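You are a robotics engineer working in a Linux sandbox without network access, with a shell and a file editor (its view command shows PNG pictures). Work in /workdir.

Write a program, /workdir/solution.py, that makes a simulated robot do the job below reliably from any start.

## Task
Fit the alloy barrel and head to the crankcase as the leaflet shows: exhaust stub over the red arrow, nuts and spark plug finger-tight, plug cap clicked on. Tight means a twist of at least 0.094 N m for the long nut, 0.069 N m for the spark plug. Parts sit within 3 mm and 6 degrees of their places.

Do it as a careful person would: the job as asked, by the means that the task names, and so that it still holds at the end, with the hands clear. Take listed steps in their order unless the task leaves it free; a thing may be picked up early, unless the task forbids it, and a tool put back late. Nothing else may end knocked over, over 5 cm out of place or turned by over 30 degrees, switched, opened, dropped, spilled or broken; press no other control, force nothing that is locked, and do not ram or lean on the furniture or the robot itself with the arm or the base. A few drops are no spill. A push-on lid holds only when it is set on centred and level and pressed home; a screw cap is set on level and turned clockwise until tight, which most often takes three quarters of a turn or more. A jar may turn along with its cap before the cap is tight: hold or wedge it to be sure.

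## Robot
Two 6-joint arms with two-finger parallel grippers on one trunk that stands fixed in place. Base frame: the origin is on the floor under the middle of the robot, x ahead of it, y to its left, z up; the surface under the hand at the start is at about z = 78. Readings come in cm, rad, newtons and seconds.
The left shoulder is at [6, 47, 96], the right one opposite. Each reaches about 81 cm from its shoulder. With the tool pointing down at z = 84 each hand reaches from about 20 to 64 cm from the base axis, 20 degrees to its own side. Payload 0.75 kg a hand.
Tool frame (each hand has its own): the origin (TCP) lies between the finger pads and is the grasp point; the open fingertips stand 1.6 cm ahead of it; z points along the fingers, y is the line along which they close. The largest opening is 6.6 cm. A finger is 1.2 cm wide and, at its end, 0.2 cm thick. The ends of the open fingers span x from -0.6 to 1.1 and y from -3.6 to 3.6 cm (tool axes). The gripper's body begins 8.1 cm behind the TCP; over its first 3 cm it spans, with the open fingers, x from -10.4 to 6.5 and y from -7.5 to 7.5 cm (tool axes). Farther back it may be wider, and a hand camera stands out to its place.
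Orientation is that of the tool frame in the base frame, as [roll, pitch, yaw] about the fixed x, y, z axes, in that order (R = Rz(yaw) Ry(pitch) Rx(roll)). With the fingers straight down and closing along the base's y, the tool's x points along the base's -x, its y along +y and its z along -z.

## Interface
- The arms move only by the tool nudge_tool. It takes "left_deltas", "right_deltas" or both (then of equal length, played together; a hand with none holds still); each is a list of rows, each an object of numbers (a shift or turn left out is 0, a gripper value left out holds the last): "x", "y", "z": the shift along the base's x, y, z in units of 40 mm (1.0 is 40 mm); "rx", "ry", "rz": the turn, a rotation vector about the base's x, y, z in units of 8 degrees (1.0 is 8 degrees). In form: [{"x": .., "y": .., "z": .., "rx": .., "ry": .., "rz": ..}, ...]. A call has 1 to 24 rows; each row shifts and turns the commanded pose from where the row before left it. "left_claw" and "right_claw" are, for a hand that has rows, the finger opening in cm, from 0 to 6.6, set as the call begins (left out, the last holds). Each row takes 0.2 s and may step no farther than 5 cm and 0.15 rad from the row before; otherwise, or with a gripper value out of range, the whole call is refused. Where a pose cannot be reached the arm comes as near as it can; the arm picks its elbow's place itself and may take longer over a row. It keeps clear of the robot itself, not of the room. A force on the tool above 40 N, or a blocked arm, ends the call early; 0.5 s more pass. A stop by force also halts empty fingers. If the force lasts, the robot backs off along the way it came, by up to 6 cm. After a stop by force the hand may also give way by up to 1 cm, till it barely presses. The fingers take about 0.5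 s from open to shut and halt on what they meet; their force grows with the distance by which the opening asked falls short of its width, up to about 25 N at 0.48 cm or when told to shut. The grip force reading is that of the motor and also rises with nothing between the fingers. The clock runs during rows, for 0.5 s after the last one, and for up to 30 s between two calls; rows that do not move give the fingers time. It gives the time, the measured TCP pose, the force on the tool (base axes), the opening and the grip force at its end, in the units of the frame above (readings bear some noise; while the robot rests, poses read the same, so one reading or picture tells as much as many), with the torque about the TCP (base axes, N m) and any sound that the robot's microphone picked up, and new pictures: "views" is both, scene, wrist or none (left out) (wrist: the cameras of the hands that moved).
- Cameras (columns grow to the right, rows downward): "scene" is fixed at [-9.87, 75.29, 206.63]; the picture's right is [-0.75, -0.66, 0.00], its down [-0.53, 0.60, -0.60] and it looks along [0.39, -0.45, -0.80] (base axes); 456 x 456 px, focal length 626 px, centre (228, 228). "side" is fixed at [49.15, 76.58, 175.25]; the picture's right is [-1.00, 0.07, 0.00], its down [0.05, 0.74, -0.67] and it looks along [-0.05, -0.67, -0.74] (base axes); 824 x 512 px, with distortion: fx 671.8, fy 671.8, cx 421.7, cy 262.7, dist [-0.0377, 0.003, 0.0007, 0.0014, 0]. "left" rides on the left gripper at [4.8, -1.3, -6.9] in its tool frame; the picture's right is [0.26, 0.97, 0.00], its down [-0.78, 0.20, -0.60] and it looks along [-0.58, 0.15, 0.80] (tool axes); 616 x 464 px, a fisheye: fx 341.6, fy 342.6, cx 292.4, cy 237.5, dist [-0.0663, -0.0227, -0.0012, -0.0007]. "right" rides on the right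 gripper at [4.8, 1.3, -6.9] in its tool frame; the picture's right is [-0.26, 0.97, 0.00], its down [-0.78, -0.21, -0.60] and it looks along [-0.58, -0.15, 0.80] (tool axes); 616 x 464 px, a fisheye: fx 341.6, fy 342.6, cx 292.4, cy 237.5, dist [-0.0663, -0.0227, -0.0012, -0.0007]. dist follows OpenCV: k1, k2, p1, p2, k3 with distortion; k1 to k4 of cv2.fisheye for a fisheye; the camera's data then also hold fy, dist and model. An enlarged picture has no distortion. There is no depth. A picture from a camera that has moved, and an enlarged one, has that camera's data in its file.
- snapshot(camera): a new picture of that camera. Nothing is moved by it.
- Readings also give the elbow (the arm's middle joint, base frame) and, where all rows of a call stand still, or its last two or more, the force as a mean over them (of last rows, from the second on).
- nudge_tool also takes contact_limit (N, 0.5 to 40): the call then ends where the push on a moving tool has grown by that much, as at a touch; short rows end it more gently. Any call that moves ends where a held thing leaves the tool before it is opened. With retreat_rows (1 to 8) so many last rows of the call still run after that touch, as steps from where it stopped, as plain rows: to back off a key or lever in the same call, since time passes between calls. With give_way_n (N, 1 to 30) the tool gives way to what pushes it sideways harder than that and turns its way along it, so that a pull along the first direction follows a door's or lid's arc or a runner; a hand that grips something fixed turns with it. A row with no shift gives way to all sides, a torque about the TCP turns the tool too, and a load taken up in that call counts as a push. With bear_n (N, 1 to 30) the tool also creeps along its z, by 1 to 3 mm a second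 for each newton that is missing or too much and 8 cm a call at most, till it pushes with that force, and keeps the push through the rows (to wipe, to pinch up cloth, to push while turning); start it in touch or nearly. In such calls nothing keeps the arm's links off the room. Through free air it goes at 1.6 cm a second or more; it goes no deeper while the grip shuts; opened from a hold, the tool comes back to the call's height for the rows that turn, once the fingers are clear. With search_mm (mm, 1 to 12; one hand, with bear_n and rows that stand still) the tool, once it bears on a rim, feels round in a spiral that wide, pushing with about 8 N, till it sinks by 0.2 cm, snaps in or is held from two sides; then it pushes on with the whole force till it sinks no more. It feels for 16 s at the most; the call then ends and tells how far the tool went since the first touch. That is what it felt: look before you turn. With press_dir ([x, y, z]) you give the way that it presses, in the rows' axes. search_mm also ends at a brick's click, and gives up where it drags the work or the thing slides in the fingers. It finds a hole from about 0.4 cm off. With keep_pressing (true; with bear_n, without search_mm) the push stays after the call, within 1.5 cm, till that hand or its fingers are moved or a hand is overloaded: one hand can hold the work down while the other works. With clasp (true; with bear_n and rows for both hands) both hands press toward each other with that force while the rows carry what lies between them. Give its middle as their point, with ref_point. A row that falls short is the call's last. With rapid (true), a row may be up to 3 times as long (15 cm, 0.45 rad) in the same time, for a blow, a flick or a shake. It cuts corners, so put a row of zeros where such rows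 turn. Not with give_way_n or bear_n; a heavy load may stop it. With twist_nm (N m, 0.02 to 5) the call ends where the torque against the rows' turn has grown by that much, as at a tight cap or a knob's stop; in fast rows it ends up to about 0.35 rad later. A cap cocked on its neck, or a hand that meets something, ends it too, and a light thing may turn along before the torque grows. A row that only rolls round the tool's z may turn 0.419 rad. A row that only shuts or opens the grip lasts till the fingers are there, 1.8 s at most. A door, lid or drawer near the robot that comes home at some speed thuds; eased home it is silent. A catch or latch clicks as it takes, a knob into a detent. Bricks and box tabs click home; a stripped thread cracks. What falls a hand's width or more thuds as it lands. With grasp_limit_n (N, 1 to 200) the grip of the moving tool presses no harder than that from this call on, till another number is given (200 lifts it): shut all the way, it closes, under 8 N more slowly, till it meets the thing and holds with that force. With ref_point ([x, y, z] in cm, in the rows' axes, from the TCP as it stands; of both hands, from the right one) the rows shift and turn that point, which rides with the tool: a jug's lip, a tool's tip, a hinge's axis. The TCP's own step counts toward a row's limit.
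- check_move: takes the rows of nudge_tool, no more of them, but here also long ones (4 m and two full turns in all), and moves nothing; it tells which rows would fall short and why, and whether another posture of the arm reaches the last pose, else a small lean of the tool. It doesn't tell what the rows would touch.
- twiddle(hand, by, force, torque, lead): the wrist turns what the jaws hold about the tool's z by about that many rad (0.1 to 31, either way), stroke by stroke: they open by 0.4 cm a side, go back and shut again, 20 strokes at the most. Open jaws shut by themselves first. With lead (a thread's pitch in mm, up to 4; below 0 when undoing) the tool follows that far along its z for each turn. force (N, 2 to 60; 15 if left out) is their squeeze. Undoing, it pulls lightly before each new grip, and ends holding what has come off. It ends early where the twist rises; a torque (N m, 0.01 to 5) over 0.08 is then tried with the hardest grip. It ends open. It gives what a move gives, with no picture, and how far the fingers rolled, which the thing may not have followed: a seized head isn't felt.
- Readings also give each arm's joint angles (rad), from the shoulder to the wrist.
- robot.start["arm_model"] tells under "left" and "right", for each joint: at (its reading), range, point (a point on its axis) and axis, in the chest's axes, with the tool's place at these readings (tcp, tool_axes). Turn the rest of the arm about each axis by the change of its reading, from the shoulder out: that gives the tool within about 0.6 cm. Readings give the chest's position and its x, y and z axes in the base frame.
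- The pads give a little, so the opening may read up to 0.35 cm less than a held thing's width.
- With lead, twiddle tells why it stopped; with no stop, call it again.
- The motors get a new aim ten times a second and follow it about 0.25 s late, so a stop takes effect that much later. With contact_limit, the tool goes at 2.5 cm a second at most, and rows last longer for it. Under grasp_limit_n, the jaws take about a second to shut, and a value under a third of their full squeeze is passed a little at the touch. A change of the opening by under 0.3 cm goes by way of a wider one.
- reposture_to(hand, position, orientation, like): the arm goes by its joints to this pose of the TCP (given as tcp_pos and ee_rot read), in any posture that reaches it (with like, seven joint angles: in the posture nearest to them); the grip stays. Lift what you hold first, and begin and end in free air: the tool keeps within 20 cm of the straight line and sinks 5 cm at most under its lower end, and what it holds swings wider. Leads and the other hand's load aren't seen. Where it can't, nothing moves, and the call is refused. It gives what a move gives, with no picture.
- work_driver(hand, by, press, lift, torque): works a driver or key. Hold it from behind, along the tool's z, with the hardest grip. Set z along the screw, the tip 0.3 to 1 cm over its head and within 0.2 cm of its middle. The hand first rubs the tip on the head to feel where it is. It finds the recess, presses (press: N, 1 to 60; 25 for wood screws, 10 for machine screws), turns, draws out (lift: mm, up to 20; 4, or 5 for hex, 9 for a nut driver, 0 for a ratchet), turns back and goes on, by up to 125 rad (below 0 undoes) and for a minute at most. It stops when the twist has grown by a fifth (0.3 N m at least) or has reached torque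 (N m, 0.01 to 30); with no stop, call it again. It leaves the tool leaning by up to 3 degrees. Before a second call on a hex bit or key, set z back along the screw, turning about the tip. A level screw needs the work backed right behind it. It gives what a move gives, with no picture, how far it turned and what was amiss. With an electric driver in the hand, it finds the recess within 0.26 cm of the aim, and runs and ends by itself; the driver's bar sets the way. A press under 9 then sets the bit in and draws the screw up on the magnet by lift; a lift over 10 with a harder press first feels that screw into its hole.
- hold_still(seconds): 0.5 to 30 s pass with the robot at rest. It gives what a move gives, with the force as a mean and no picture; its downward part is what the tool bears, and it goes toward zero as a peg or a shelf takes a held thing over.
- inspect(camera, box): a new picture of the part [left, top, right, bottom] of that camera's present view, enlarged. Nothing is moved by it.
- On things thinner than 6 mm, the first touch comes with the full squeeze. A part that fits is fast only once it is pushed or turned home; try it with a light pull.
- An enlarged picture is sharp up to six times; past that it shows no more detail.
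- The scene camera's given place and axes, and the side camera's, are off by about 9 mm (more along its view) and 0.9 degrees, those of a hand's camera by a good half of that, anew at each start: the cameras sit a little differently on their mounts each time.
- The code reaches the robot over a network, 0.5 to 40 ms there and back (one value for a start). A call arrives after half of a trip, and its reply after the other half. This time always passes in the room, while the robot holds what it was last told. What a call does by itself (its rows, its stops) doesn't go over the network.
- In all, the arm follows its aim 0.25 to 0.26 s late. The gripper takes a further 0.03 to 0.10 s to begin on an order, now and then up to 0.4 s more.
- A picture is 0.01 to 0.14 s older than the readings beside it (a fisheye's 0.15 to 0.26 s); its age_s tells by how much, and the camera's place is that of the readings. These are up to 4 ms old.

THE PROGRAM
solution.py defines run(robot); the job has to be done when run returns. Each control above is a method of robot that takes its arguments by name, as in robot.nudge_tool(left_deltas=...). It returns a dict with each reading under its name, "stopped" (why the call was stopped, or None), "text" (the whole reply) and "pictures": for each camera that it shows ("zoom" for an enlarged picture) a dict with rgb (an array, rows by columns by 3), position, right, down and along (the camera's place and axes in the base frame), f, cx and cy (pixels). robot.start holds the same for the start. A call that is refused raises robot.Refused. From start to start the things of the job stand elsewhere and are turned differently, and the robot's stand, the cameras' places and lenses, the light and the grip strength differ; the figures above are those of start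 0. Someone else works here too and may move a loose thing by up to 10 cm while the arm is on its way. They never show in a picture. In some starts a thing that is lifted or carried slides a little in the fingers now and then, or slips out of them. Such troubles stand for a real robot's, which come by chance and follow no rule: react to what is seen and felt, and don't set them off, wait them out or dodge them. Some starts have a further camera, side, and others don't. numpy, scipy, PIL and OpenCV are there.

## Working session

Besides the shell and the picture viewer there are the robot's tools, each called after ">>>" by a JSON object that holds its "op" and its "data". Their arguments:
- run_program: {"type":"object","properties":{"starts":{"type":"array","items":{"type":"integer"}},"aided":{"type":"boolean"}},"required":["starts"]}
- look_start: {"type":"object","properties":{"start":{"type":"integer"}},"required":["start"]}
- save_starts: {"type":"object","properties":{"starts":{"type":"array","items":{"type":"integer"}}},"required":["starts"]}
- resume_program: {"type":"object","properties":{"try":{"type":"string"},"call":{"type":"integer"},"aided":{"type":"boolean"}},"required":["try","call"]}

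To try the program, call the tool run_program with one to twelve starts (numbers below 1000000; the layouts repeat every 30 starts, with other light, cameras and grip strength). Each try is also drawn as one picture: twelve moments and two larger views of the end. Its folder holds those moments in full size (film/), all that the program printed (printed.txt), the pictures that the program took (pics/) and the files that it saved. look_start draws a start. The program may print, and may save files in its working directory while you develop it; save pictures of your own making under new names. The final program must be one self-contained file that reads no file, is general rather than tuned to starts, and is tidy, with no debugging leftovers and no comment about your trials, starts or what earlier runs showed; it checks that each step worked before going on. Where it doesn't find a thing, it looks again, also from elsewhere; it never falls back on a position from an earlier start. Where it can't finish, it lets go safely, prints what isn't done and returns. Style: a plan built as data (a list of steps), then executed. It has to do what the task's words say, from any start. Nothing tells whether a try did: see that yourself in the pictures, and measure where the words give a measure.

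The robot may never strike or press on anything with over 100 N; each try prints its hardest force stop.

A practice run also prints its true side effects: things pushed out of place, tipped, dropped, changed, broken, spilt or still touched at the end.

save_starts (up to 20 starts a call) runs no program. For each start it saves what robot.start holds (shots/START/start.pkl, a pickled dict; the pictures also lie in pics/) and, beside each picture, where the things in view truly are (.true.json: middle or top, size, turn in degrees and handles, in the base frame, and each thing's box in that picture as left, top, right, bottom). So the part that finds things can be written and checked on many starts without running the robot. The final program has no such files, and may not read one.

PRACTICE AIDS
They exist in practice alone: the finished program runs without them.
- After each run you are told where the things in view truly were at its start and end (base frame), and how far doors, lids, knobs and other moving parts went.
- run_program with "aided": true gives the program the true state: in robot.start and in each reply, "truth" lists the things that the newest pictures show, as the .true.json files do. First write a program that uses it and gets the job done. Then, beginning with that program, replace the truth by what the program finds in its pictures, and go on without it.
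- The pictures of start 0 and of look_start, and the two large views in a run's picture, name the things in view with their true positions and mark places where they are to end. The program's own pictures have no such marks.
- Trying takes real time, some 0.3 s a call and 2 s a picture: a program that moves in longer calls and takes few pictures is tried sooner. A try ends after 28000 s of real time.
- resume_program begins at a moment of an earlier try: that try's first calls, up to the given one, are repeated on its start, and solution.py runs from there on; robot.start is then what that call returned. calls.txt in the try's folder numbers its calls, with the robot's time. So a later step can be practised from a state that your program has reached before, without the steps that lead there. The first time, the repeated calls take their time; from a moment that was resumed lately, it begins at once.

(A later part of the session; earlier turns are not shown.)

>>> {"op": "run_program", "data": {"starts": [476,482,486,494,534,481,484,506,490,503,498,485], "aided": true}}

```text
start 476: the program ran to its end; ended at 1883 s after 1438 calls; force stops 0; side effects: none; picture: runs/050_start476/film.png
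truly, at the start (base frame, cm): crankcase middle [63.5, -3.3, 89.0], turned 34.0 degrees; base gasket middle [40.6, 20.1, 80.1], turned -83.0 degrees; alloy barrel middle [56.5, -25.9, 83.2], turned 100.0 degrees; copper head gasket middle [54.4, 19.7, 80.0], turned -97.0 degrees; cylinder head middle [38.2, -26.0, 80.7], turned 64.0 degrees; long nut middle [35.4, -4.0, 80.7], turned 115.0 degrees; long nut middle [32.3, 5.6, 79.5], turned -62.0 degrees; long nut middle [43.4, -14.1, 80.7], turned 85.0 degrees; long nut middle [37.6, -10.1, 80.7], turned -148.0 degrees; spark plug middle [56.8, 30.9, 82.4], turned -14.0 degrees; plug cap middle [40.3, 28.2, 81.7], turned 76.0 degrees; engine parts board middle [48.6, 2.6, 79.3], turned -89.0 degrees
truly, at the end (base frame, cm): crankcase middle [43.5, -23.0, 89.2], turned 56.0 degrees; base gasket middle [43.6, -22.9, 90.1], turned -34.0 degrees; alloy barrel middle [44.1, -23.4, 92.9], turned 56.0 degrees; copper head gasket middle [43.6, -22.9, 97.0], turned 147.0 degrees; cylinder head middle [43.6, -22.9, 98.5], turned 56.0 degrees; long nut middle [39.6, -23.8, 99.7], turned 84.0 degrees; long nut middle [47.4, -22.2, 99.7], turned -169.0 degrees; long nut middle [42.7, -19.1, 99.7], turned -152.0 degrees; long nut middle [44.3, -26.9, 99.7], turned 101.0 degrees; spark plug middle [43.6, -22.9, 100.8], turned -66.0 degrees; plug cap middle [43.6, -22.9, 103.3], turned 40.0 degrees; vice jaw middle [31.9, -59.0, 85.0], slid to 0.0 (shut 0.0, open 8.0); vice screw bar middle [24.5, -59.0, 82.6], turned to 0.0 degrees (shut 0.0, open 200.0)
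truly, parts that move: vice jaw slides from 0 (shut) to 80 (open) mm: 0 at the start, 0 to 0 on the way, 0 at the end; vice screw bar turns from 0 (shut) to 200 (open) degrees: 0 at the start, 0 to 0 on the way, 0 at the end
Setback in 'draw the crankcase within reach': the right arm cannot reach far enough
Setback in 'fit the barrel': the alloy barrel is not where it was
Setback in 'fit the head gasket': the right arm was stopped in row 10 (right hand): the held thing left the tool; the commanded pose is now the measured one
Setback in 'fit the head gasket': the copper head gasket slipped out of the fingers
Setback in 'fit the head gasket': the right arm was stopped in row 2 (right hand): the held thing left the tool; the commanded pose is now the measured one
Setback in 'fit the head gasket': the copper head gasket slipped out of the fingers
Setback in 'fit the head gasket': the right arm was stopped in row 2 (right hand): the held thing left the tool; the commanded pose is now the measured one
DONE

start 482: the program ran to its end; ended at 1675 s after 1221 calls; force stops 0; side effects: none; picture: runs/050_start482/film.png
truly, at the start (base frame, cm): crankcase middle [56.3, -11.2, 89.1], turned 93.0 degrees; base gasket middle [36.2, 11.5, 80.1], turned -84.0 degrees; alloy barrel middle [56.7, -27.3, 83.2], turned 92.0 degrees; copper head gasket middle [50.0, 11.0, 80.0], turned -98.0 degrees; cylinder head middle [32.3, -22.7, 80.7], turned 158.0 degrees; long nut middle [54.5, 27.9, 79.5], turned 27.0 degrees; long nut middle [28.7, -0.5, 79.5], turned 78.0 degrees; long nut middle [50.1, 19.5, 80.7], turned 16.0 degrees; long nut middle [44.7, -8.9, 80.7], turned -1.0 degrees; spark plug middle [40.2, 27.6, 81.2], turned 57.0 degrees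; plug cap middle [33.5, 27.8, 80.5], turned -50.0 degrees; engine parts board middle [44.0, -6.0, 79.3], turned -90.0 degrees
truly, at the end (base frame, cm): crankcase middle [45.2, -22.3, 89.2], turned 168.0 degrees; base gasket middle [45.2, -22.3, 90.1], turned -102.0 degrees; alloy barrel middle [45.4, -21.7, 92.9], turned 168.0 degrees; copper head gasket middle [45.3, -22.3, 97.0], turned -102.0 degrees; cylinder head middle [45.2, -22.4, 98.5], turned 168.0 degrees; long nut middle [43.1, -19.0, 99.7], turned -89.0 degrees; long nut middle [48.6, -20.1, 99.7], turned 15.0 degrees; long nut middle [47.4, -25.6, 99.7], turned 63.0 degrees; long nut middle [41.9, -24.4, 99.7], turned -161.0 degrees; spark plug middle [45.2, -22.4, 100.8], turned 170.0 degrees; plug cap middle [45.2, -22.4, 103.3], turned 150.0 degrees
truly, parts that move: vice jaw slides from 0 (shut) to 80 (open) mm: 0 at the start, 0 to 0 on the way, 0 at the end; vice screw bar turns from 0 (shut) to 200 (open) degrees: 0 at the start, 0 to 0 on the way, 0 at the end; top spares chest drawer slides from 0 (shut) to 315 (open) mm: 0 at the start, 0 to 0 on the way, 0 at the end
DONE

start 486: the program ran to its end; ended at 1850 s after 1397 calls; force stops 0; side effects: none; picture: runs/050_start486/film.png
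truly, at the start (base frame, cm): crankcase middle [59.1, -6.8, 89.1], turned 176.0 degrees; base gasket middle [39.7, 20.2, 80.1], turned -84.0 degrees; alloy barrel middle [58.0, -25.2, 83.2], turned -159.0 degrees; copper head gasket middle [53.5, 19.7, 80.0], turned -98.0 degrees; cylinder head middle [38.5, -16.6, 80.7], turned -49.0 degrees; long nut middle [41.3, 4.2, 80.7], turned -35.0 degrees; long nut middle [43.6, -2.8, 80.7], turned -168.0 degrees; long nut middle [33.1, -1.6, 79.5], turned -101.0 degrees; long nut middle [42.6, -6.0, 80.7], turned 47.0 degrees; spark plug middle [45.5, 33.8, 82.4], turned -44.0 degrees; plug cap middle [56.2, 32.9, 81.7], turned -62.0 degrees; engine parts board middle [47.6, 2.7, 79.3], turned -90.0 degrees
truly, at the end (base frame, cm): crankcase middle [42.7, -21.1, 89.2], turned 119.0 degrees; base gasket middle [42.6, -21.1, 90.1], turned -61.0 degrees; alloy barrel middle [43.3, -20.8, 92.9], turned 119.0 degrees; copper head gasket middle [42.7, -21.2, 97.0], turned 119.0 degrees; cylinder head middle [42.7, -21.2, 98.5], turned -61.0 degrees; long nut middle [46.5, -22.2, 99.7], turned -84.0 degrees; long nut middle [41.6, -24.9, 99.7], turned -40.0 degrees; long nut middle [38.9, -20.0, 99.7], turned 148.0 degrees; long nut middle [43.8, -17.3, 99.7], turned -69.0 degrees; spark plug middle [42.6, -21.2, 100.8], turned -1.0 degrees; plug cap middle [42.6, -21.2, 103.3], turned 87.0 degrees; vice jaw middle [32.0, -59.0, 85.0], slid to 0.0 (shut 0.0, open 8.0); vice screw bar middle [24.5, -59.0, 82.6], turned to 0.0 degrees (shut 0.0, open 200.0)
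truly, parts that move: vice jaw slides from 0 (shut) to 80 (open) mm: 0 at the start, 0 to 0 on the way, 0 at the end; vice screw bar turns from 0 (shut) to 200 (open) degrees: 0 at the start, 0 to 0 on the way, 0 at the end
Setback in 'run a long nut down': the long nut is not on its seat
Setback in 'run a long nut down': the right arm was stopped in row 6 (right hand): the held thing left the tool; the commanded pose is now the measured one
DONE

start 494: the program ran to its end; ended at 1873 s after 1443 calls; force stops 0; side effects: none; picture: runs/050_start494/film.png
truly, at the start (base frame, cm): crankcase middle [61.8, -6.4, 89.2], turned -130.0 degrees; base gasket middle [41.2, 16.5, 80.1], turned -84.0 degrees; alloy barrel middle [62.7, -26.2, 83.2], turned 144.0 degrees; copper head gasket middle [55.0, 16.0, 80.0], turned -98.0 degrees; cylinder head middle [44.2, -27.7, 80.7], turned -103.0 degrees; long nut middle [37.4, 24.7, 80.7], turned 147.0 degrees; long nut middle [32.7, -5.7, 79.5], turned -141.0 degrees; long nut middle [33.4, 17.6, 79.5], turned -30.0 degrees; long nut middle [55.1, 6.2, 80.7], turned -23.0 degrees; spark plug middle [42.9, 31.7, 81.2], turned 84.0 degrees; plug cap middle [40.1, -0.5, 81.7], turned 16.0 degrees; engine parts board middle [49.0, -1.0, 79.3], turned -90.0 degrees
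truly, at the end (base frame, cm): crankcase middle [44.4, -24.2, 89.2], turned -97.0 degrees; base gasket middle [44.5, -24.2, 90.1], turned -97.0 degrees; alloy barrel middle [43.7, -24.1, 92.9], turned -97.0 degrees; copper head gasket middle [44.4, -24.2, 97.0], turned -7.0 degrees; cylinder head middle [44.3, -24.3, 98.5], turned -97.0 degrees; long nut middle [41.3, -26.7, 99.7], turned -94.0 degrees; long nut middle [46.8, -27.3, 99.7], turned -160.0 degrees; long nut middle [41.9, -21.1, 99.7], turned -108.0 degrees; long nut middle [47.5, -21.8, 99.7], turned 67.0 degrees; spark plug middle [44.3, -24.3, 100.8], turned 170.0 degrees; plug cap middle [44.3, -24.3, 103.3], turned -143.0 degrees; vice jaw middle [32.0, -64.0, 85.0], slid to 0.0 (shut 0.0, open 8.0); vice screw bar middle [24.5, -64.0, 82.6], turned to 0.0 degrees (shut 0.0, open 200.0)
truly, parts that move: vice jaw slides from 0 (shut) to 80 (open) mm: 0 at the start, 0 to 0 on the way, 0 at the end; vice screw bar turns from 0 (shut) to 200 (open) degrees: 0 at the start, 0 to 0 on the way, 0 at the end; top spares chest drawer slides from 0 (shut) to 315 (open) mm: 0 at the start, 0 to 0 on the way, 0 at the end
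Setback in 'fit the base gasket': the right arm was stopped in row 4 (right hand): the held thing left the tool; the commanded pose is now the measured one
Setback in 'fit the base gasket': the right arm was stopped in row 5 (right hand): the held thing left the tool; the commanded pose is now the measured one
Setback in 'tighten the spark plug': the right arm was at the end of its reach
DONE

start 534: the program ran to its end; ended at 1504 s after 1106 calls; force stops 0; side effects: none; picture: runs/050_start534/film.png
truly, at the start (base frame, cm): crankcase middle [59.5, -21.3, 88.9], turned -166.0 degrees; base gasket middle [36.2, 1.5, 80.1], turned -84.0 degrees; alloy barrel middle [57.5, -39.3, 83.2], turned 86.0 degrees; copper head gasket middle [50.0, 1.0, 80.0], turned -98.0 degrees; cylinder head middle [38.1, -34.3, 80.7], turned -158.0 degrees; long nut middle [43.9, 11.0, 80.7], turned 80.0 degrees; long nut middle [48.0, -41.6, 80.7], turned 164.0 degrees; long nut middle [32.2, -17.2, 80.7], turned -177.0 degrees; long nut middle [28.4, 6.8, 79.5], turned 34.0 degrees; spark plug middle [51.3, 19.6, 81.2], turned 129.0 degrees; plug cap middle [51.7, 10.9, 81.7], turned 168.0 degrees; engine parts board middle [44.0, -16.0, 79.3], turned -90.0 degrees; engine leaflet middle [68.6, 10.3, 91.3], turned -88.0 degrees
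truly, at the end (base frame, cm): crankcase middle [47.7, -29.6, 89.2], turned 136.0 degrees; base gasket middle [47.7, -29.6, 90.1], turned -133.0 degrees; alloy barrel middle [48.1, -29.1, 92.9], turned 136.0 degrees; copper head gasket middle [47.6, -29.6, 97.0], turned -134.0 degrees; cylinder head middle [47.6, -29.7, 98.5], turned -44.0 degrees; long nut middle [47.6, -25.6, 99.7], turned 110.0 degrees; long nut middle [51.6, -29.5, 99.7], turned -117.0 degrees; long nut middle [43.7, -29.7, 99.7], turned 123.0 degrees; long nut middle [47.7, -33.5, 99.7], turned -102.0 degrees; spark plug middle [35.2, -3.1, 80.0], turned -94.0 degrees; plug cap middle [51.7, 10.9, 81.7], turned 168.0 degrees; engine parts board middle [43.9, -16.0, 79.3], turned -90.0 degrees; engine leaflet middle [68.6, 10.3, 91.3], turned -88.0 degrees
truly, parts that move: vice jaw slides from 0 (shut) to 80 (open) mm: 0 at the start, 0 to 0 on the way, 0 at the end; vice screw bar turns from 0 (shut) to 200 (open) degrees: 0 at the start, 0 to 0 on the way, 0 at the end; top spares chest drawer slides from 0 (shut) to 315 (open) mm: 0 at the start, 0 to 0 on the way, 0 at the end; parts scale tare button slides from 0 (shut) to 2 (open) mm: -0 at the start, -0 to -0 on the way, -0 at the end
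Setback in 'screw the spark plug in': the right arm was at the end of its reach
Setback in 'screw the spark plug in': the right arm was at the end of its reach
Setback in 'screw the spark plug in': the right arm was at the end of its reach
Setback in 'screw the spark plug in': the right arm was at the end of its reach
Setback in 'screw the spark plug in': the right arm was at the end of its reach
Setback in 'screw the spark plug in': the right arm was at the end of its reach
Setback in 'screw the spark plug in': the right arm was at the end of its reach
FAILED 19 screw the spark plug in

start 481: the program ran to its end; ended at 1943 s after 1483 calls; force stops 0; side effects: none; picture: runs/050_start481/film.png
truly, at the start (base frame, cm): crankcase middle [55.9, -4.4, 89.2], turned 12.0 degrees; base gasket middle [41.2, 16.5, 80.1], turned -84.0 degrees; alloy barrel middle [55.2, -21.7, 83.2], turned 0.0 degrees; copper head gasket middle [55.0, 16.0, 80.0], turned -98.0 degrees; cylinder head middle [40.3, -30.5, 80.7], turned 53.0 degrees; long nut middle [40.4, 25.1, 80.7], turned -127.0 degrees; long nut middle [39.6, -19.5, 80.7], turned -128.0 degrees; long nut middle [33.7, 24.6, 78.6], turned -127.0 degrees; long nut middle [38.8, 5.7, 80.7], turned -169.0 degrees; spark plug middle [42.6, 33.9, 81.2], turned 73.0 degrees; plug cap middle [33.9, 33.2, 79.0], turned 50.0 degrees; engine parts board middle [49.0, -1.0, 79.3], turned -90.0 degrees
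truly, at the end (base frame, cm): crankcase middle [45.3, -23.2, 89.2], turned -31.0 degrees; base gasket middle [45.3, -23.1, 90.1], turned -121.0 degrees; alloy barrel middle [45.0, -23.8, 92.9], turned -31.0 degrees; copper head gasket middle [45.2, -23.2, 97.0], turned -31.0 degrees; cylinder head middle [45.2, -23.2, 98.5], turned 149.0 degrees; long nut middle [46.3, -27.0, 99.7], turned -41.0 degrees; long nut middle [49.2, -22.2, 99.7], turned -23.0 degrees; long nut middle [44.4, -19.3, 99.7], turned -47.0 degrees; long nut middle [41.5, -24.1, 99.7], turned -104.0 degrees; spark plug middle [45.2, -23.2, 100.8], turned 177.0 degrees; plug cap middle [45.2, -23.2, 103.3], turned 98.0 degrees; vice jaw middle [31.9, -64.0, 85.0], slid to 0.0 (shut 0.0, open 8.0); vice screw bar middle [24.5, -64.0, 82.6], turned to 0.0 degrees (shut 0.0, open 200.0)
truly, parts that move: vice jaw slides from 0 (shut) to 80 (open) mm: 0 at the start, 0 to 0 on the way, 0 at the end; vice screw bar turns from 0 (shut) to 200 (open) degrees: 0 at the start, 0 to 0 on the way, 0 at the end; top spares chest drawer slides from 0 (shut) to 315 (open) mm: 0 at the start, 0 to 0 on the way, 0 at the end
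Setback in 'fit the barrel': the right arm was stopped in row 8 (right hand): the held thing left the tool; the commanded pose is now the measured one
Setback in 'fit the head': the right arm was stopped in row 7 (right hand): the held thing left the tool; the commanded pose is now the measured one
Setback in 'run a long nut down': the long nut has to be taken in another way
Setback in 'run a long nut down': the left arm was at the end of its reach
Setback in 'run a long nut down': the left arm was at the end of its reach
Setback in 'run a long nut down': the long nut slipped out of the fingers
Setback in 'run a long nut down': the right arm was stopped in row 1 (left hand): the held thing left the tool; the commanded pose is now the measured one
DONE

start 484: the program ran to its end; ended at 1837 s after 1396 calls; force stops 0; side effects: none; picture: runs/050_start484/film.png
truly, at the start (base frame, cm): crankcase middle [56.3, 0.3, 89.2], turned 13.0 degrees; base gasket middle [41.2, 21.5, 80.1], turned -84.0 degrees; alloy barrel middle [58.2, -20.7, 83.2], turned 44.0 degrees; copper head gasket middle [55.0, 21.0, 80.0], turned -98.0 degrees; cylinder head middle [41.8, -16.0, 80.7], turned -85.0 degrees; long nut middle [56.3, 30.6, 80.7], turned 87.0 degrees; long nut middle [46.8, 35.2, 80.7], turned -37.0 degrees; long nut middle [32.4, 13.0, 79.5], turned 7.0 degrees; long nut middle [43.1, -7.4, 80.7], turned 167.0 degrees; spark plug middle [50.1, 39.2, 81.2], turned 6.0 degrees; plug cap middle [39.3, 9.9, 81.7], turned 36.0 degrees; engine parts board middle [49.0, 4.0, 79.3], turned -90.0 degrees
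truly, at the end (base frame, cm): crankcase middle [43.2, -24.7, 89.2], turned -39.0 degrees; base gasket middle [43.3, -24.6, 90.1], turned -39.0 degrees; alloy barrel middle [42.8, -25.2, 92.9], turned -39.0 degrees; copper head gasket middle [43.3, -24.6, 97.0], turned -39.0 degrees; cylinder head middle [43.2, -24.6, 98.5], turned -39.0 degrees; long nut middle [43.6, -28.6, 99.7], turned 178.0 degrees; long nut middle [42.8, -20.7, 99.7], turned -150.0 degrees; long nut middle [39.3, -25.1, 99.7], turned -55.0 degrees; long nut middle [47.2, -24.3, 99.7], turned 65.0 degrees; spark plug middle [43.2, -24.6, 100.8], turned 109.0 degrees; plug cap middle [43.2, -24.6, 103.3], turned -3.0 degrees; vice jaw middle [32.0, -59.0, 85.0], slid to 0.0 (shut 0.0, open 8.0); vice screw bar middle [24.5, -59.0, 82.6], turned to 0.0 degrees (shut 0.0, open 200.0)
truly, parts that move: vice jaw slides from 0 (shut) to 80 (open) mm: 0 at the start, 0 to 0 on the way, 0 at the end; vice screw bar turns from 0 (shut) to 200 (open) degrees: 0 at the start, 0 to 0 on the way, 0 at the end; parts scale tare button slides from 0 (shut) to 2 (open) mm: -0 at the start, -0 to -0 on the way, -0 at the end; top spares chest drawer slides from 0 (shut) to 315 (open) mm: 0 at the start, 0 to 0 on the way, 0 at the end
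Setback in 'run a long nut down': the long nut is not on its thread
Setback in 'run a long nut down': the right arm was stopped in row 6 (right hand): the held thing left the tool; the commanded pose is now the measured one
DONE

start 506: the program ran to its end; ended at 1717 s after 1302 calls; force stops 0; side effects: none; picture: runs/050_start506/film.png
truly, at the start (base frame, cm): crankcase middle [63.5, -3.3, 89.0], turned 35.0 degrees; base gasket middle [40.6, 20.1, 80.1], turned -83.0 degrees; alloy barrel middle [56.6, -25.9, 83.2], turned 100.0 degrees; copper head gasket middle [54.4, 19.7, 80.0], turned -97.0 degrees; cylinder head middle [38.2, -25.9, 80.7], turned 64.0 degrees; long nut middle [35.4, -4.0, 80.7], turned 115.0 degrees; long nut middle [32.3, 5.6, 79.5], turned -62.0 degrees; long nut middle [43.4, -14.1, 80.7], turned 85.0 degrees; long nut middle [37.6, -10.1, 80.7], turned -148.0 degrees; spark plug middle [56.8, 30.9, 82.4], turned -14.0 degrees; plug cap middle [40.3, 28.2, 81.7], turned 76.0 degrees; engine parts board middle [48.6, 2.7, 79.3], turned -89.0 degrees
truly, at the end (base frame, cm): crankcase middle [41.0, -22.3, 89.1], turned 22.0 degrees; base gasket middle [40.9, -22.3, 90.0], turned -68.0 degrees; alloy barrel middle [41.1, -22.9, 92.8], turned 22.0 degrees; copper head gasket middle [40.7, -22.4, 96.9], turned -158.0 degrees; cylinder head middle [40.8, -22.4, 98.4], turned -158.0 degrees; long nut middle [37.2, -20.8, 99.6], turned 52.0 degrees; long nut middle [44.5, -23.9, 99.6], turned -157.0 degrees; long nut middle [42.4, -18.7, 99.6], turned 81.0 degrees; long nut middle [39.3, -26.0, 99.6], turned 143.0 degrees; spark plug middle [40.8, -22.4, 100.7], turned -65.0 degrees; plug cap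 middle [40.8, -22.4, 103.2], turned -79.0 degrees; vice jaw middle [32.0, -59.0, 85.0], slid to 0.0 (shut 0.0, open 8.0); vice screw bar middle [24.5, -59.0, 82.6], turned to 0.0 degrees (shut 0.0, open 200.0)
truly, parts that move: vice jaw slides from 0 (shut) to 80 (open) mm: 0 at the start, 0 to 0 on the way, 0 at the end; vice screw bar turns from 0 (shut) to 200 (open) degrees: 0 at the start, 0 to 0 on the way, 0 at the end; top spares chest drawer slides from 0 (shut) to 315 (open) mm: 0 at the start, 0 to 0 on the way, 0 at the end
DONE

start 490: the program ran to its end; ended at 1697 s after 1297 calls; force stops 0; side effects: none; picture: runs/050_start490/film.png
truly, at the start (base frame, cm): crankcase middle [54.0, -11.0, 89.2], turned -90.0 degrees; base gasket middle [41.2, 6.5, 80.1], turned -84.0 degrees; alloy barrel middle [60.4, -29.1, 83.2], turned -17.0 degrees; copper head gasket middle [55.0, 6.0, 80.0], turned -98.0 degrees; cylinder head middle [41.7, -39.4, 80.7], turned 175.0 degrees; long nut middle [32.9, -31.4, 79.5], turned 30.0 degrees; long nut middle [38.2, 23.3, 78.6], turned -33.0 degrees; long nut middle [63.5, -10.1, 79.5], turned 104.0 degrees; long nut middle [36.7, -5.4, 80.7], turned 108.0 degrees; spark plug middle [54.1, 20.0, 82.4], turned 2.0 degrees; plug cap middle [42.1, 20.4, 81.7], turned -9.0 degrees; engine parts board middle [49.0, -11.0, 79.3], turned -90.0 degrees
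truly, at the end (base frame, cm): crankcase middle [48.0, -28.0, 89.2], turned -68.0 degrees; base gasket middle [48.1, -28.0, 90.1], turned -158.0 degrees; alloy barrel middle [47.4, -28.3, 92.9], turned -68.0 degrees; copper head gasket middle [48.1, -28.1, 97.0], turned 22.0 degrees; cylinder head middle [47.9, -28.1, 98.5], turned 112.0 degrees; long nut middle [51.7, -29.6, 99.7], turned -164.0 degrees; long nut middle [46.5, -31.7, 99.7], turned 156.0 degrees; long nut middle [49.6, -24.4, 99.7], turned -128.0 degrees; long nut middle [44.4, -26.5, 99.7], turned 20.0 degrees; spark plug middle [47.9, -28.1, 100.8], turned -25.0 degrees; plug cap middle [47.9, -28.1, 103.3], turned 146.0 degrees
truly, parts that move: vice jaw slides from 0 (shut) to 80 (open) mm: 0 at the start, 0 to 0 on the way, 0 at the end; vice screw bar turns from 0 (shut) to 200 (open) degrees: 0 at the start, 0 to 0 on the way, 0 at the end; top spares chest drawer slides from 0 (shut) to 315 (open) mm: 0 at the start, 0 to 0 on the way, 0 at the end; second spares chest drawer slides from 0 (shut) to 315 (open) mm: 0 at the start, 0 to 0 on the way, 0 at the end
DONE

start 503: the program ran to its end; ended at 2000 s after 1530 calls; force stops 0; side effects: none; picture: runs/050_start503/film.png
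truly, at the start (base frame, cm): crankcase middle [54.0, 4.0, 89.2], turned -90.0 degrees; base gasket middle [41.2, 21.5, 80.1], turned -84.0 degrees; alloy barrel middle [60.0, -22.9, 83.2], turned -163.0 degrees; copper head gasket middle [55.0, 21.0, 80.0], turned -98.0 degrees; cylinder head middle [41.8, -16.0, 80.7], turned -85.0 degrees; long nut middle [65.0, -5.0, 78.6], turned 159.0 degrees; long nut middle [39.7, -25.1, 80.7], turned -162.0 degrees; long nut middle [42.4, 6.7, 80.7], turned 78.0 degrees; long nut middle [34.0, 10.5, 79.5], turned 78.0 degrees; spark plug middle [41.4, 11.9, 82.4], turned 28.0 degrees; plug cap middle [39.5, 32.5, 81.7], turned 169.0 degrees; engine parts board middle [49.0, 4.0, 79.3], turned -90.0 degrees
truly, at the end (base frame, cm): crankcase middle [41.8, -19.2, 89.2], turned 14.0 degrees; base gasket middle [41.8, -19.3, 90.1], turned -76.0 degrees; alloy barrel middle [41.9, -19.9, 92.9], turned 14.0 degrees; copper head gasket middle [41.8, -19.4, 97.0], turned -76.0 degrees; cylinder head middle [41.8, -19.3, 98.5], turned 14.0 degrees; long nut middle [38.4, -17.2, 99.7], turned 90.0 degrees; long nut middle [43.8, -15.8, 99.7], turned -139.0 degrees; long nut middle [39.8, -22.6, 99.7], turned 51.0 degrees; long nut middle [45.2, -21.3, 99.7], turned -10.0 degrees; spark plug middle [41.8, -19.3, 100.8], turned 178.0 degrees; plug cap middle [41.8, -19.3, 103.3], turned -104.0 degrees; vice jaw middle [32.0, -59.0, 85.0], slid to 0.0 (shut 0.0, open 8.0); vice screw bar middle [24.5, -59.0, 82.6], turned to 0.0 degrees (shut 0.0, open 200.0)
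truly, parts that move: vice jaw slides from 0 (shut) to 80 (open) mm: 0 at the start, 0 to 0 on the way, 0 at the end; vice screw bar turns from 0 (shut) to 200 (open) degrees: 0 at the start, 0 to 0 on the way, 0 at the end; top spares chest drawer slides from 0 (shut) to 315 (open) mm: 0 at the start, 0 to 0 on the way, 0 at the end
Setback in 'fit the base gasket': the base gasket is not where it was
DONE

start 498: the program ran to its end; ended at 1676 s after 1280 calls; force stops 0; side effects: none; picture: runs/050_start498/film.png
truly, at the start (base frame, cm): crankcase middle [49.0, -6.0, 89.2], turned -90.0 degrees; base gasket middle [36.2, 11.5, 80.1], turned -84.0 degrees; alloy barrel middle [52.1, -22.5, 83.2], turned 86.0 degrees; copper head gasket middle [50.0, 11.0, 80.0], turned -98.0 degrees; cylinder head middle [34.1, -22.5, 80.7], turned -177.0 degrees; long nut middle [58.9, -12.3, 79.5], turned 92.0 degrees; long nut middle [28.3, -1.2, 79.5], turned 116.0 degrees; long nut middle [29.7, -13.6, 79.5], turned -74.0 degrees; long nut middle [39.1, -5.7, 80.7], turned -171.0 degrees; spark plug middle [44.6, 22.9, 82.4], turned 151.0 degrees; plug cap middle [27.6, -4.9, 80.5], turned -178.0 degrees; engine parts board middle [44.0, -6.0, 79.3], turned -90.0 degrees
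truly, at the end (base frame, cm): crankcase middle [45.8, -22.9, 89.2], turned -46.0 degrees; base gasket middle [45.8, -23.0, 90.1], turned -135.0 degrees; alloy barrel middle [45.3, -23.3, 92.9], turned -46.0 degrees; copper head gasket middle [45.9, -22.9, 97.0], turned -46.0 degrees; cylinder head middle [45.8, -22.9, 98.5], turned 134.0 degrees; long nut middle [45.9, -19.0, 99.7], turned -133.0 degrees; long nut middle [45.8, -26.9, 99.7], turned 0.0 degrees; long nut middle [41.9, -22.9, 99.7], turned 146.0 degrees; long nut middle [49.8, -23.0, 99.7], turned -9.0 degrees; spark plug middle [45.8, -22.9, 100.8], turned -94.0 degrees; plug cap middle [45.8, -22.9, 103.3], turned 150.0 degrees; vice jaw middle [26.9, -69.0, 85.0], slid to 0.0 (shut 0.0, open 8.0)
truly, parts that move: vice jaw slides from 0 (shut) to 80 (open) mm: 0 at the start, 0 to 0 on the way, 0 at the end; vice screw bar turns from 0 (shut) to 200 (open) degrees: 0 at the start, 0 to 0 on the way, 0 at the end; parts scale tare button slides from 0 (shut) to 2 (open) mm: -0 at the start, -0 to -0 on the way, -0 at the end
DONE

start 485: the program ran to its end; ended at 1731 s after 1292 calls; force stops 1, the hardest at 40 N; side effects: none; picture: runs/050_start485/film.png
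truly, at the start (base frame, cm): crankcase middle [49.0, -11.0, 89.2], turned -90.0 degrees; base gasket middle [36.2, 6.5, 80.1], turned -84.0 degrees; alloy barrel middle [60.3, -30.8, 82.6], turned -125.0 degrees; copper head gasket middle [50.0, 6.0, 80.0], turned -98.0 degrees; cylinder head middle [36.1, -28.9, 80.7], turned -108.0 degrees; long nut middle [38.8, -13.0, 80.7], turned -31.0 degrees; long nut middle [30.7, 22.6, 78.6], turned 64.0 degrees; long nut middle [37.6, -40.3, 80.7], turned 109.0 degrees; long nut middle [39.6, -6.1, 80.7], turned -166.0 degrees; spark plug middle [53.6, 21.5, 81.2], turned 66.0 degrees; plug cap middle [28.0, 6.2, 80.5], turned -114.0 degrees; engine parts board middle [44.0, -11.0, 79.3], turned -90.0 degrees; engine leaflet middle [69.0, 10.0, 91.3], turned -90.0 degrees
truly, at the end (base frame, cm): crankcase middle [43.6, -20.6, 89.2], turned -23.0 degrees; base gasket middle [43.6, -20.7, 90.1], turned -112.0 degrees; alloy barrel middle [43.3, -21.2, 92.9], turned -24.0 degrees; copper head gasket middle [43.6, -20.7, 97.0], turned -113.0 degrees; cylinder head middle [43.5, -20.7, 98.5], turned -24.0 degrees; long nut middle [42.1, -16.9, 99.7], turned 156.0 degrees; long nut middle [45.1, -24.3, 99.7], turned -98.0 degrees; long nut middle [47.3, -19.1, 99.7], turned 82.0 degrees; long nut middle [39.9, -22.1, 99.7], turned 40.0 degrees; spark plug middle [43.5, -20.7, 100.8], turned -55.0 degrees; plug cap middle [43.5, -20.7, 103.3], turned -20.0 degrees; engine parts board middle [43.9, -11.1, 79.3], turned -90.0 degrees
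truly, parts that move: parts scale tare button slides from 0 (shut) to 2 (open) mm: -0 at the start, -0 to -0 on the way, -0 at the end; vice jaw slides from 0 (shut) to 80 (open) mm: 0 at the start, 0 to 0 on the way, 0 at the end; vice screw bar turns from 0 (shut) to 200 (open) degrees: 0 at the start, 0 to 0 on the way, 0 at the end; top spares chest drawer slides from 0 (shut) to 315 (open) mm: 0 at the start, 0 to 0 on the way, 0 at the end
Setback in 'draw the crankcase within reach': the right arm was stopped in row 11 (right hand): the force on the tool passed its limit at 40 N (the readings are from after the stop); the commanded pose is now the measured one
Setback in 'run a long nut down': the long nut has to be taken in another way
DONE
```

```bash
cd /workdir; ls; ls runs | tail -15; wc -l src/*
```

```text
exp
keep
pics
resume.txt
runs
shots
solution.py
src
start0
tools
047_start504
048_start476
049_start476
050_start476
050_start481
050_start482
050_start484
050_start485
050_start486
050_start490
050_start494
050_start498
050_start503
050_start506
050_start534
   225 src/a_geom.py
   333 src/b_arm.py
   163 src/c_fit.py
   149 src/d_shapes.py
   119 src/e_kinds.py
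    74 src/f_calibrate.py
   234 src/g_scene.py
   182 src/h_recognise.py
   354 src/i_sight.py
   427 src/j_hands.py
   306 src/k_job.py
  2566 total
```

```bash
cd /workdir; grep -n -i "setback\|step\|BUG" runs/050_start534/log.txt | head -80; cat runs/050_start534/printed.txt | tail -30
```

```text
1:[0 0s] STEP 0 learn the errors of the arms cpu 2
31:[103 171s] STEP 1 find the parts cpu 8
52:[138 206s] STEP 2 draw the crankcase within reach cpu 20
103:[313 434s] STEP 3 fit the base gasket cpu 32
117:[357 478s] STEP 4 fit the barrel cpu 33
136:[406 533s] STEP 5 fit the head gasket cpu 35
151:[436 567s] STEP 6 fit the head cpu 36
167:[468 607s] STEP 7 run a long nut down cpu 41
203:[526 711s] STEP 8 run a long nut down cpu 43
239:[617 838s] STEP 9 run a long nut down cpu 45
275:[685 948s] STEP 10 run a long nut down cpu 47
322:[786 1103s] STEP 11 tighten a long nut cpu 50
336:[815 1139s] STEP 12 tighten a long nut cpu 51
350:[842 1170s] STEP 13 tighten a long nut cpu 52
363:[866 1194s] STEP 14 tighten a long nut cpu 54
379:[893 1228s] STEP 15 tighten a long nut cpu 55
389:[916 1250s] STEP 16 tighten a long nut cpu 55
400:[938 1271s] STEP 17 tighten a long nut cpu 56
411:[961 1294s] STEP 18 tighten a long nut cpu 57
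421:[981 1314s] STEP 19 screw the spark plug in cpu 58
449:[1046 1389s] !! Setback in 'screw the spark plug in': the right arm was at the end of its reach
456:[1058 1410s] !! Setback in 'screw the spark plug in': the right arm was at the end of its reach
461:[1067 1428s] !! Setback in 'screw the spark plug in': the right arm was at the end of its reach
466:[1076 1447s] !! Setback in 'screw the spark plug in': the right arm was at the end of its reach
473:[1088 1467s] !! Setback in 'screw the spark plug in': the right arm was at the end of its reach
478:[1097 1485s] !! Setback in 'screw the spark plug in': the right arm was at the end of its reach
483:[1106 1504s] !! Setback in 'screw the spark plug in': the right arm was at the end of its reach
Setback in 'screw the spark plug in': the right arm was at the end of its reach
Setback in 'screw the spark plug in': the right arm was at the end of its reach
Setback in 'screw the spark plug in': the right arm was at the end of its reach
Setback in 'screw the spark plug in': the right arm was at the end of its reach
Setback in 'screw the spark plug in': the right arm was at the end of its reach
Setback in 'screw the spark plug in': the right arm was at the end of its reach
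Setback in 'screw the spark plug in': the right arm was at the end of its reach
FAILED 19 screw the spark plug in
```

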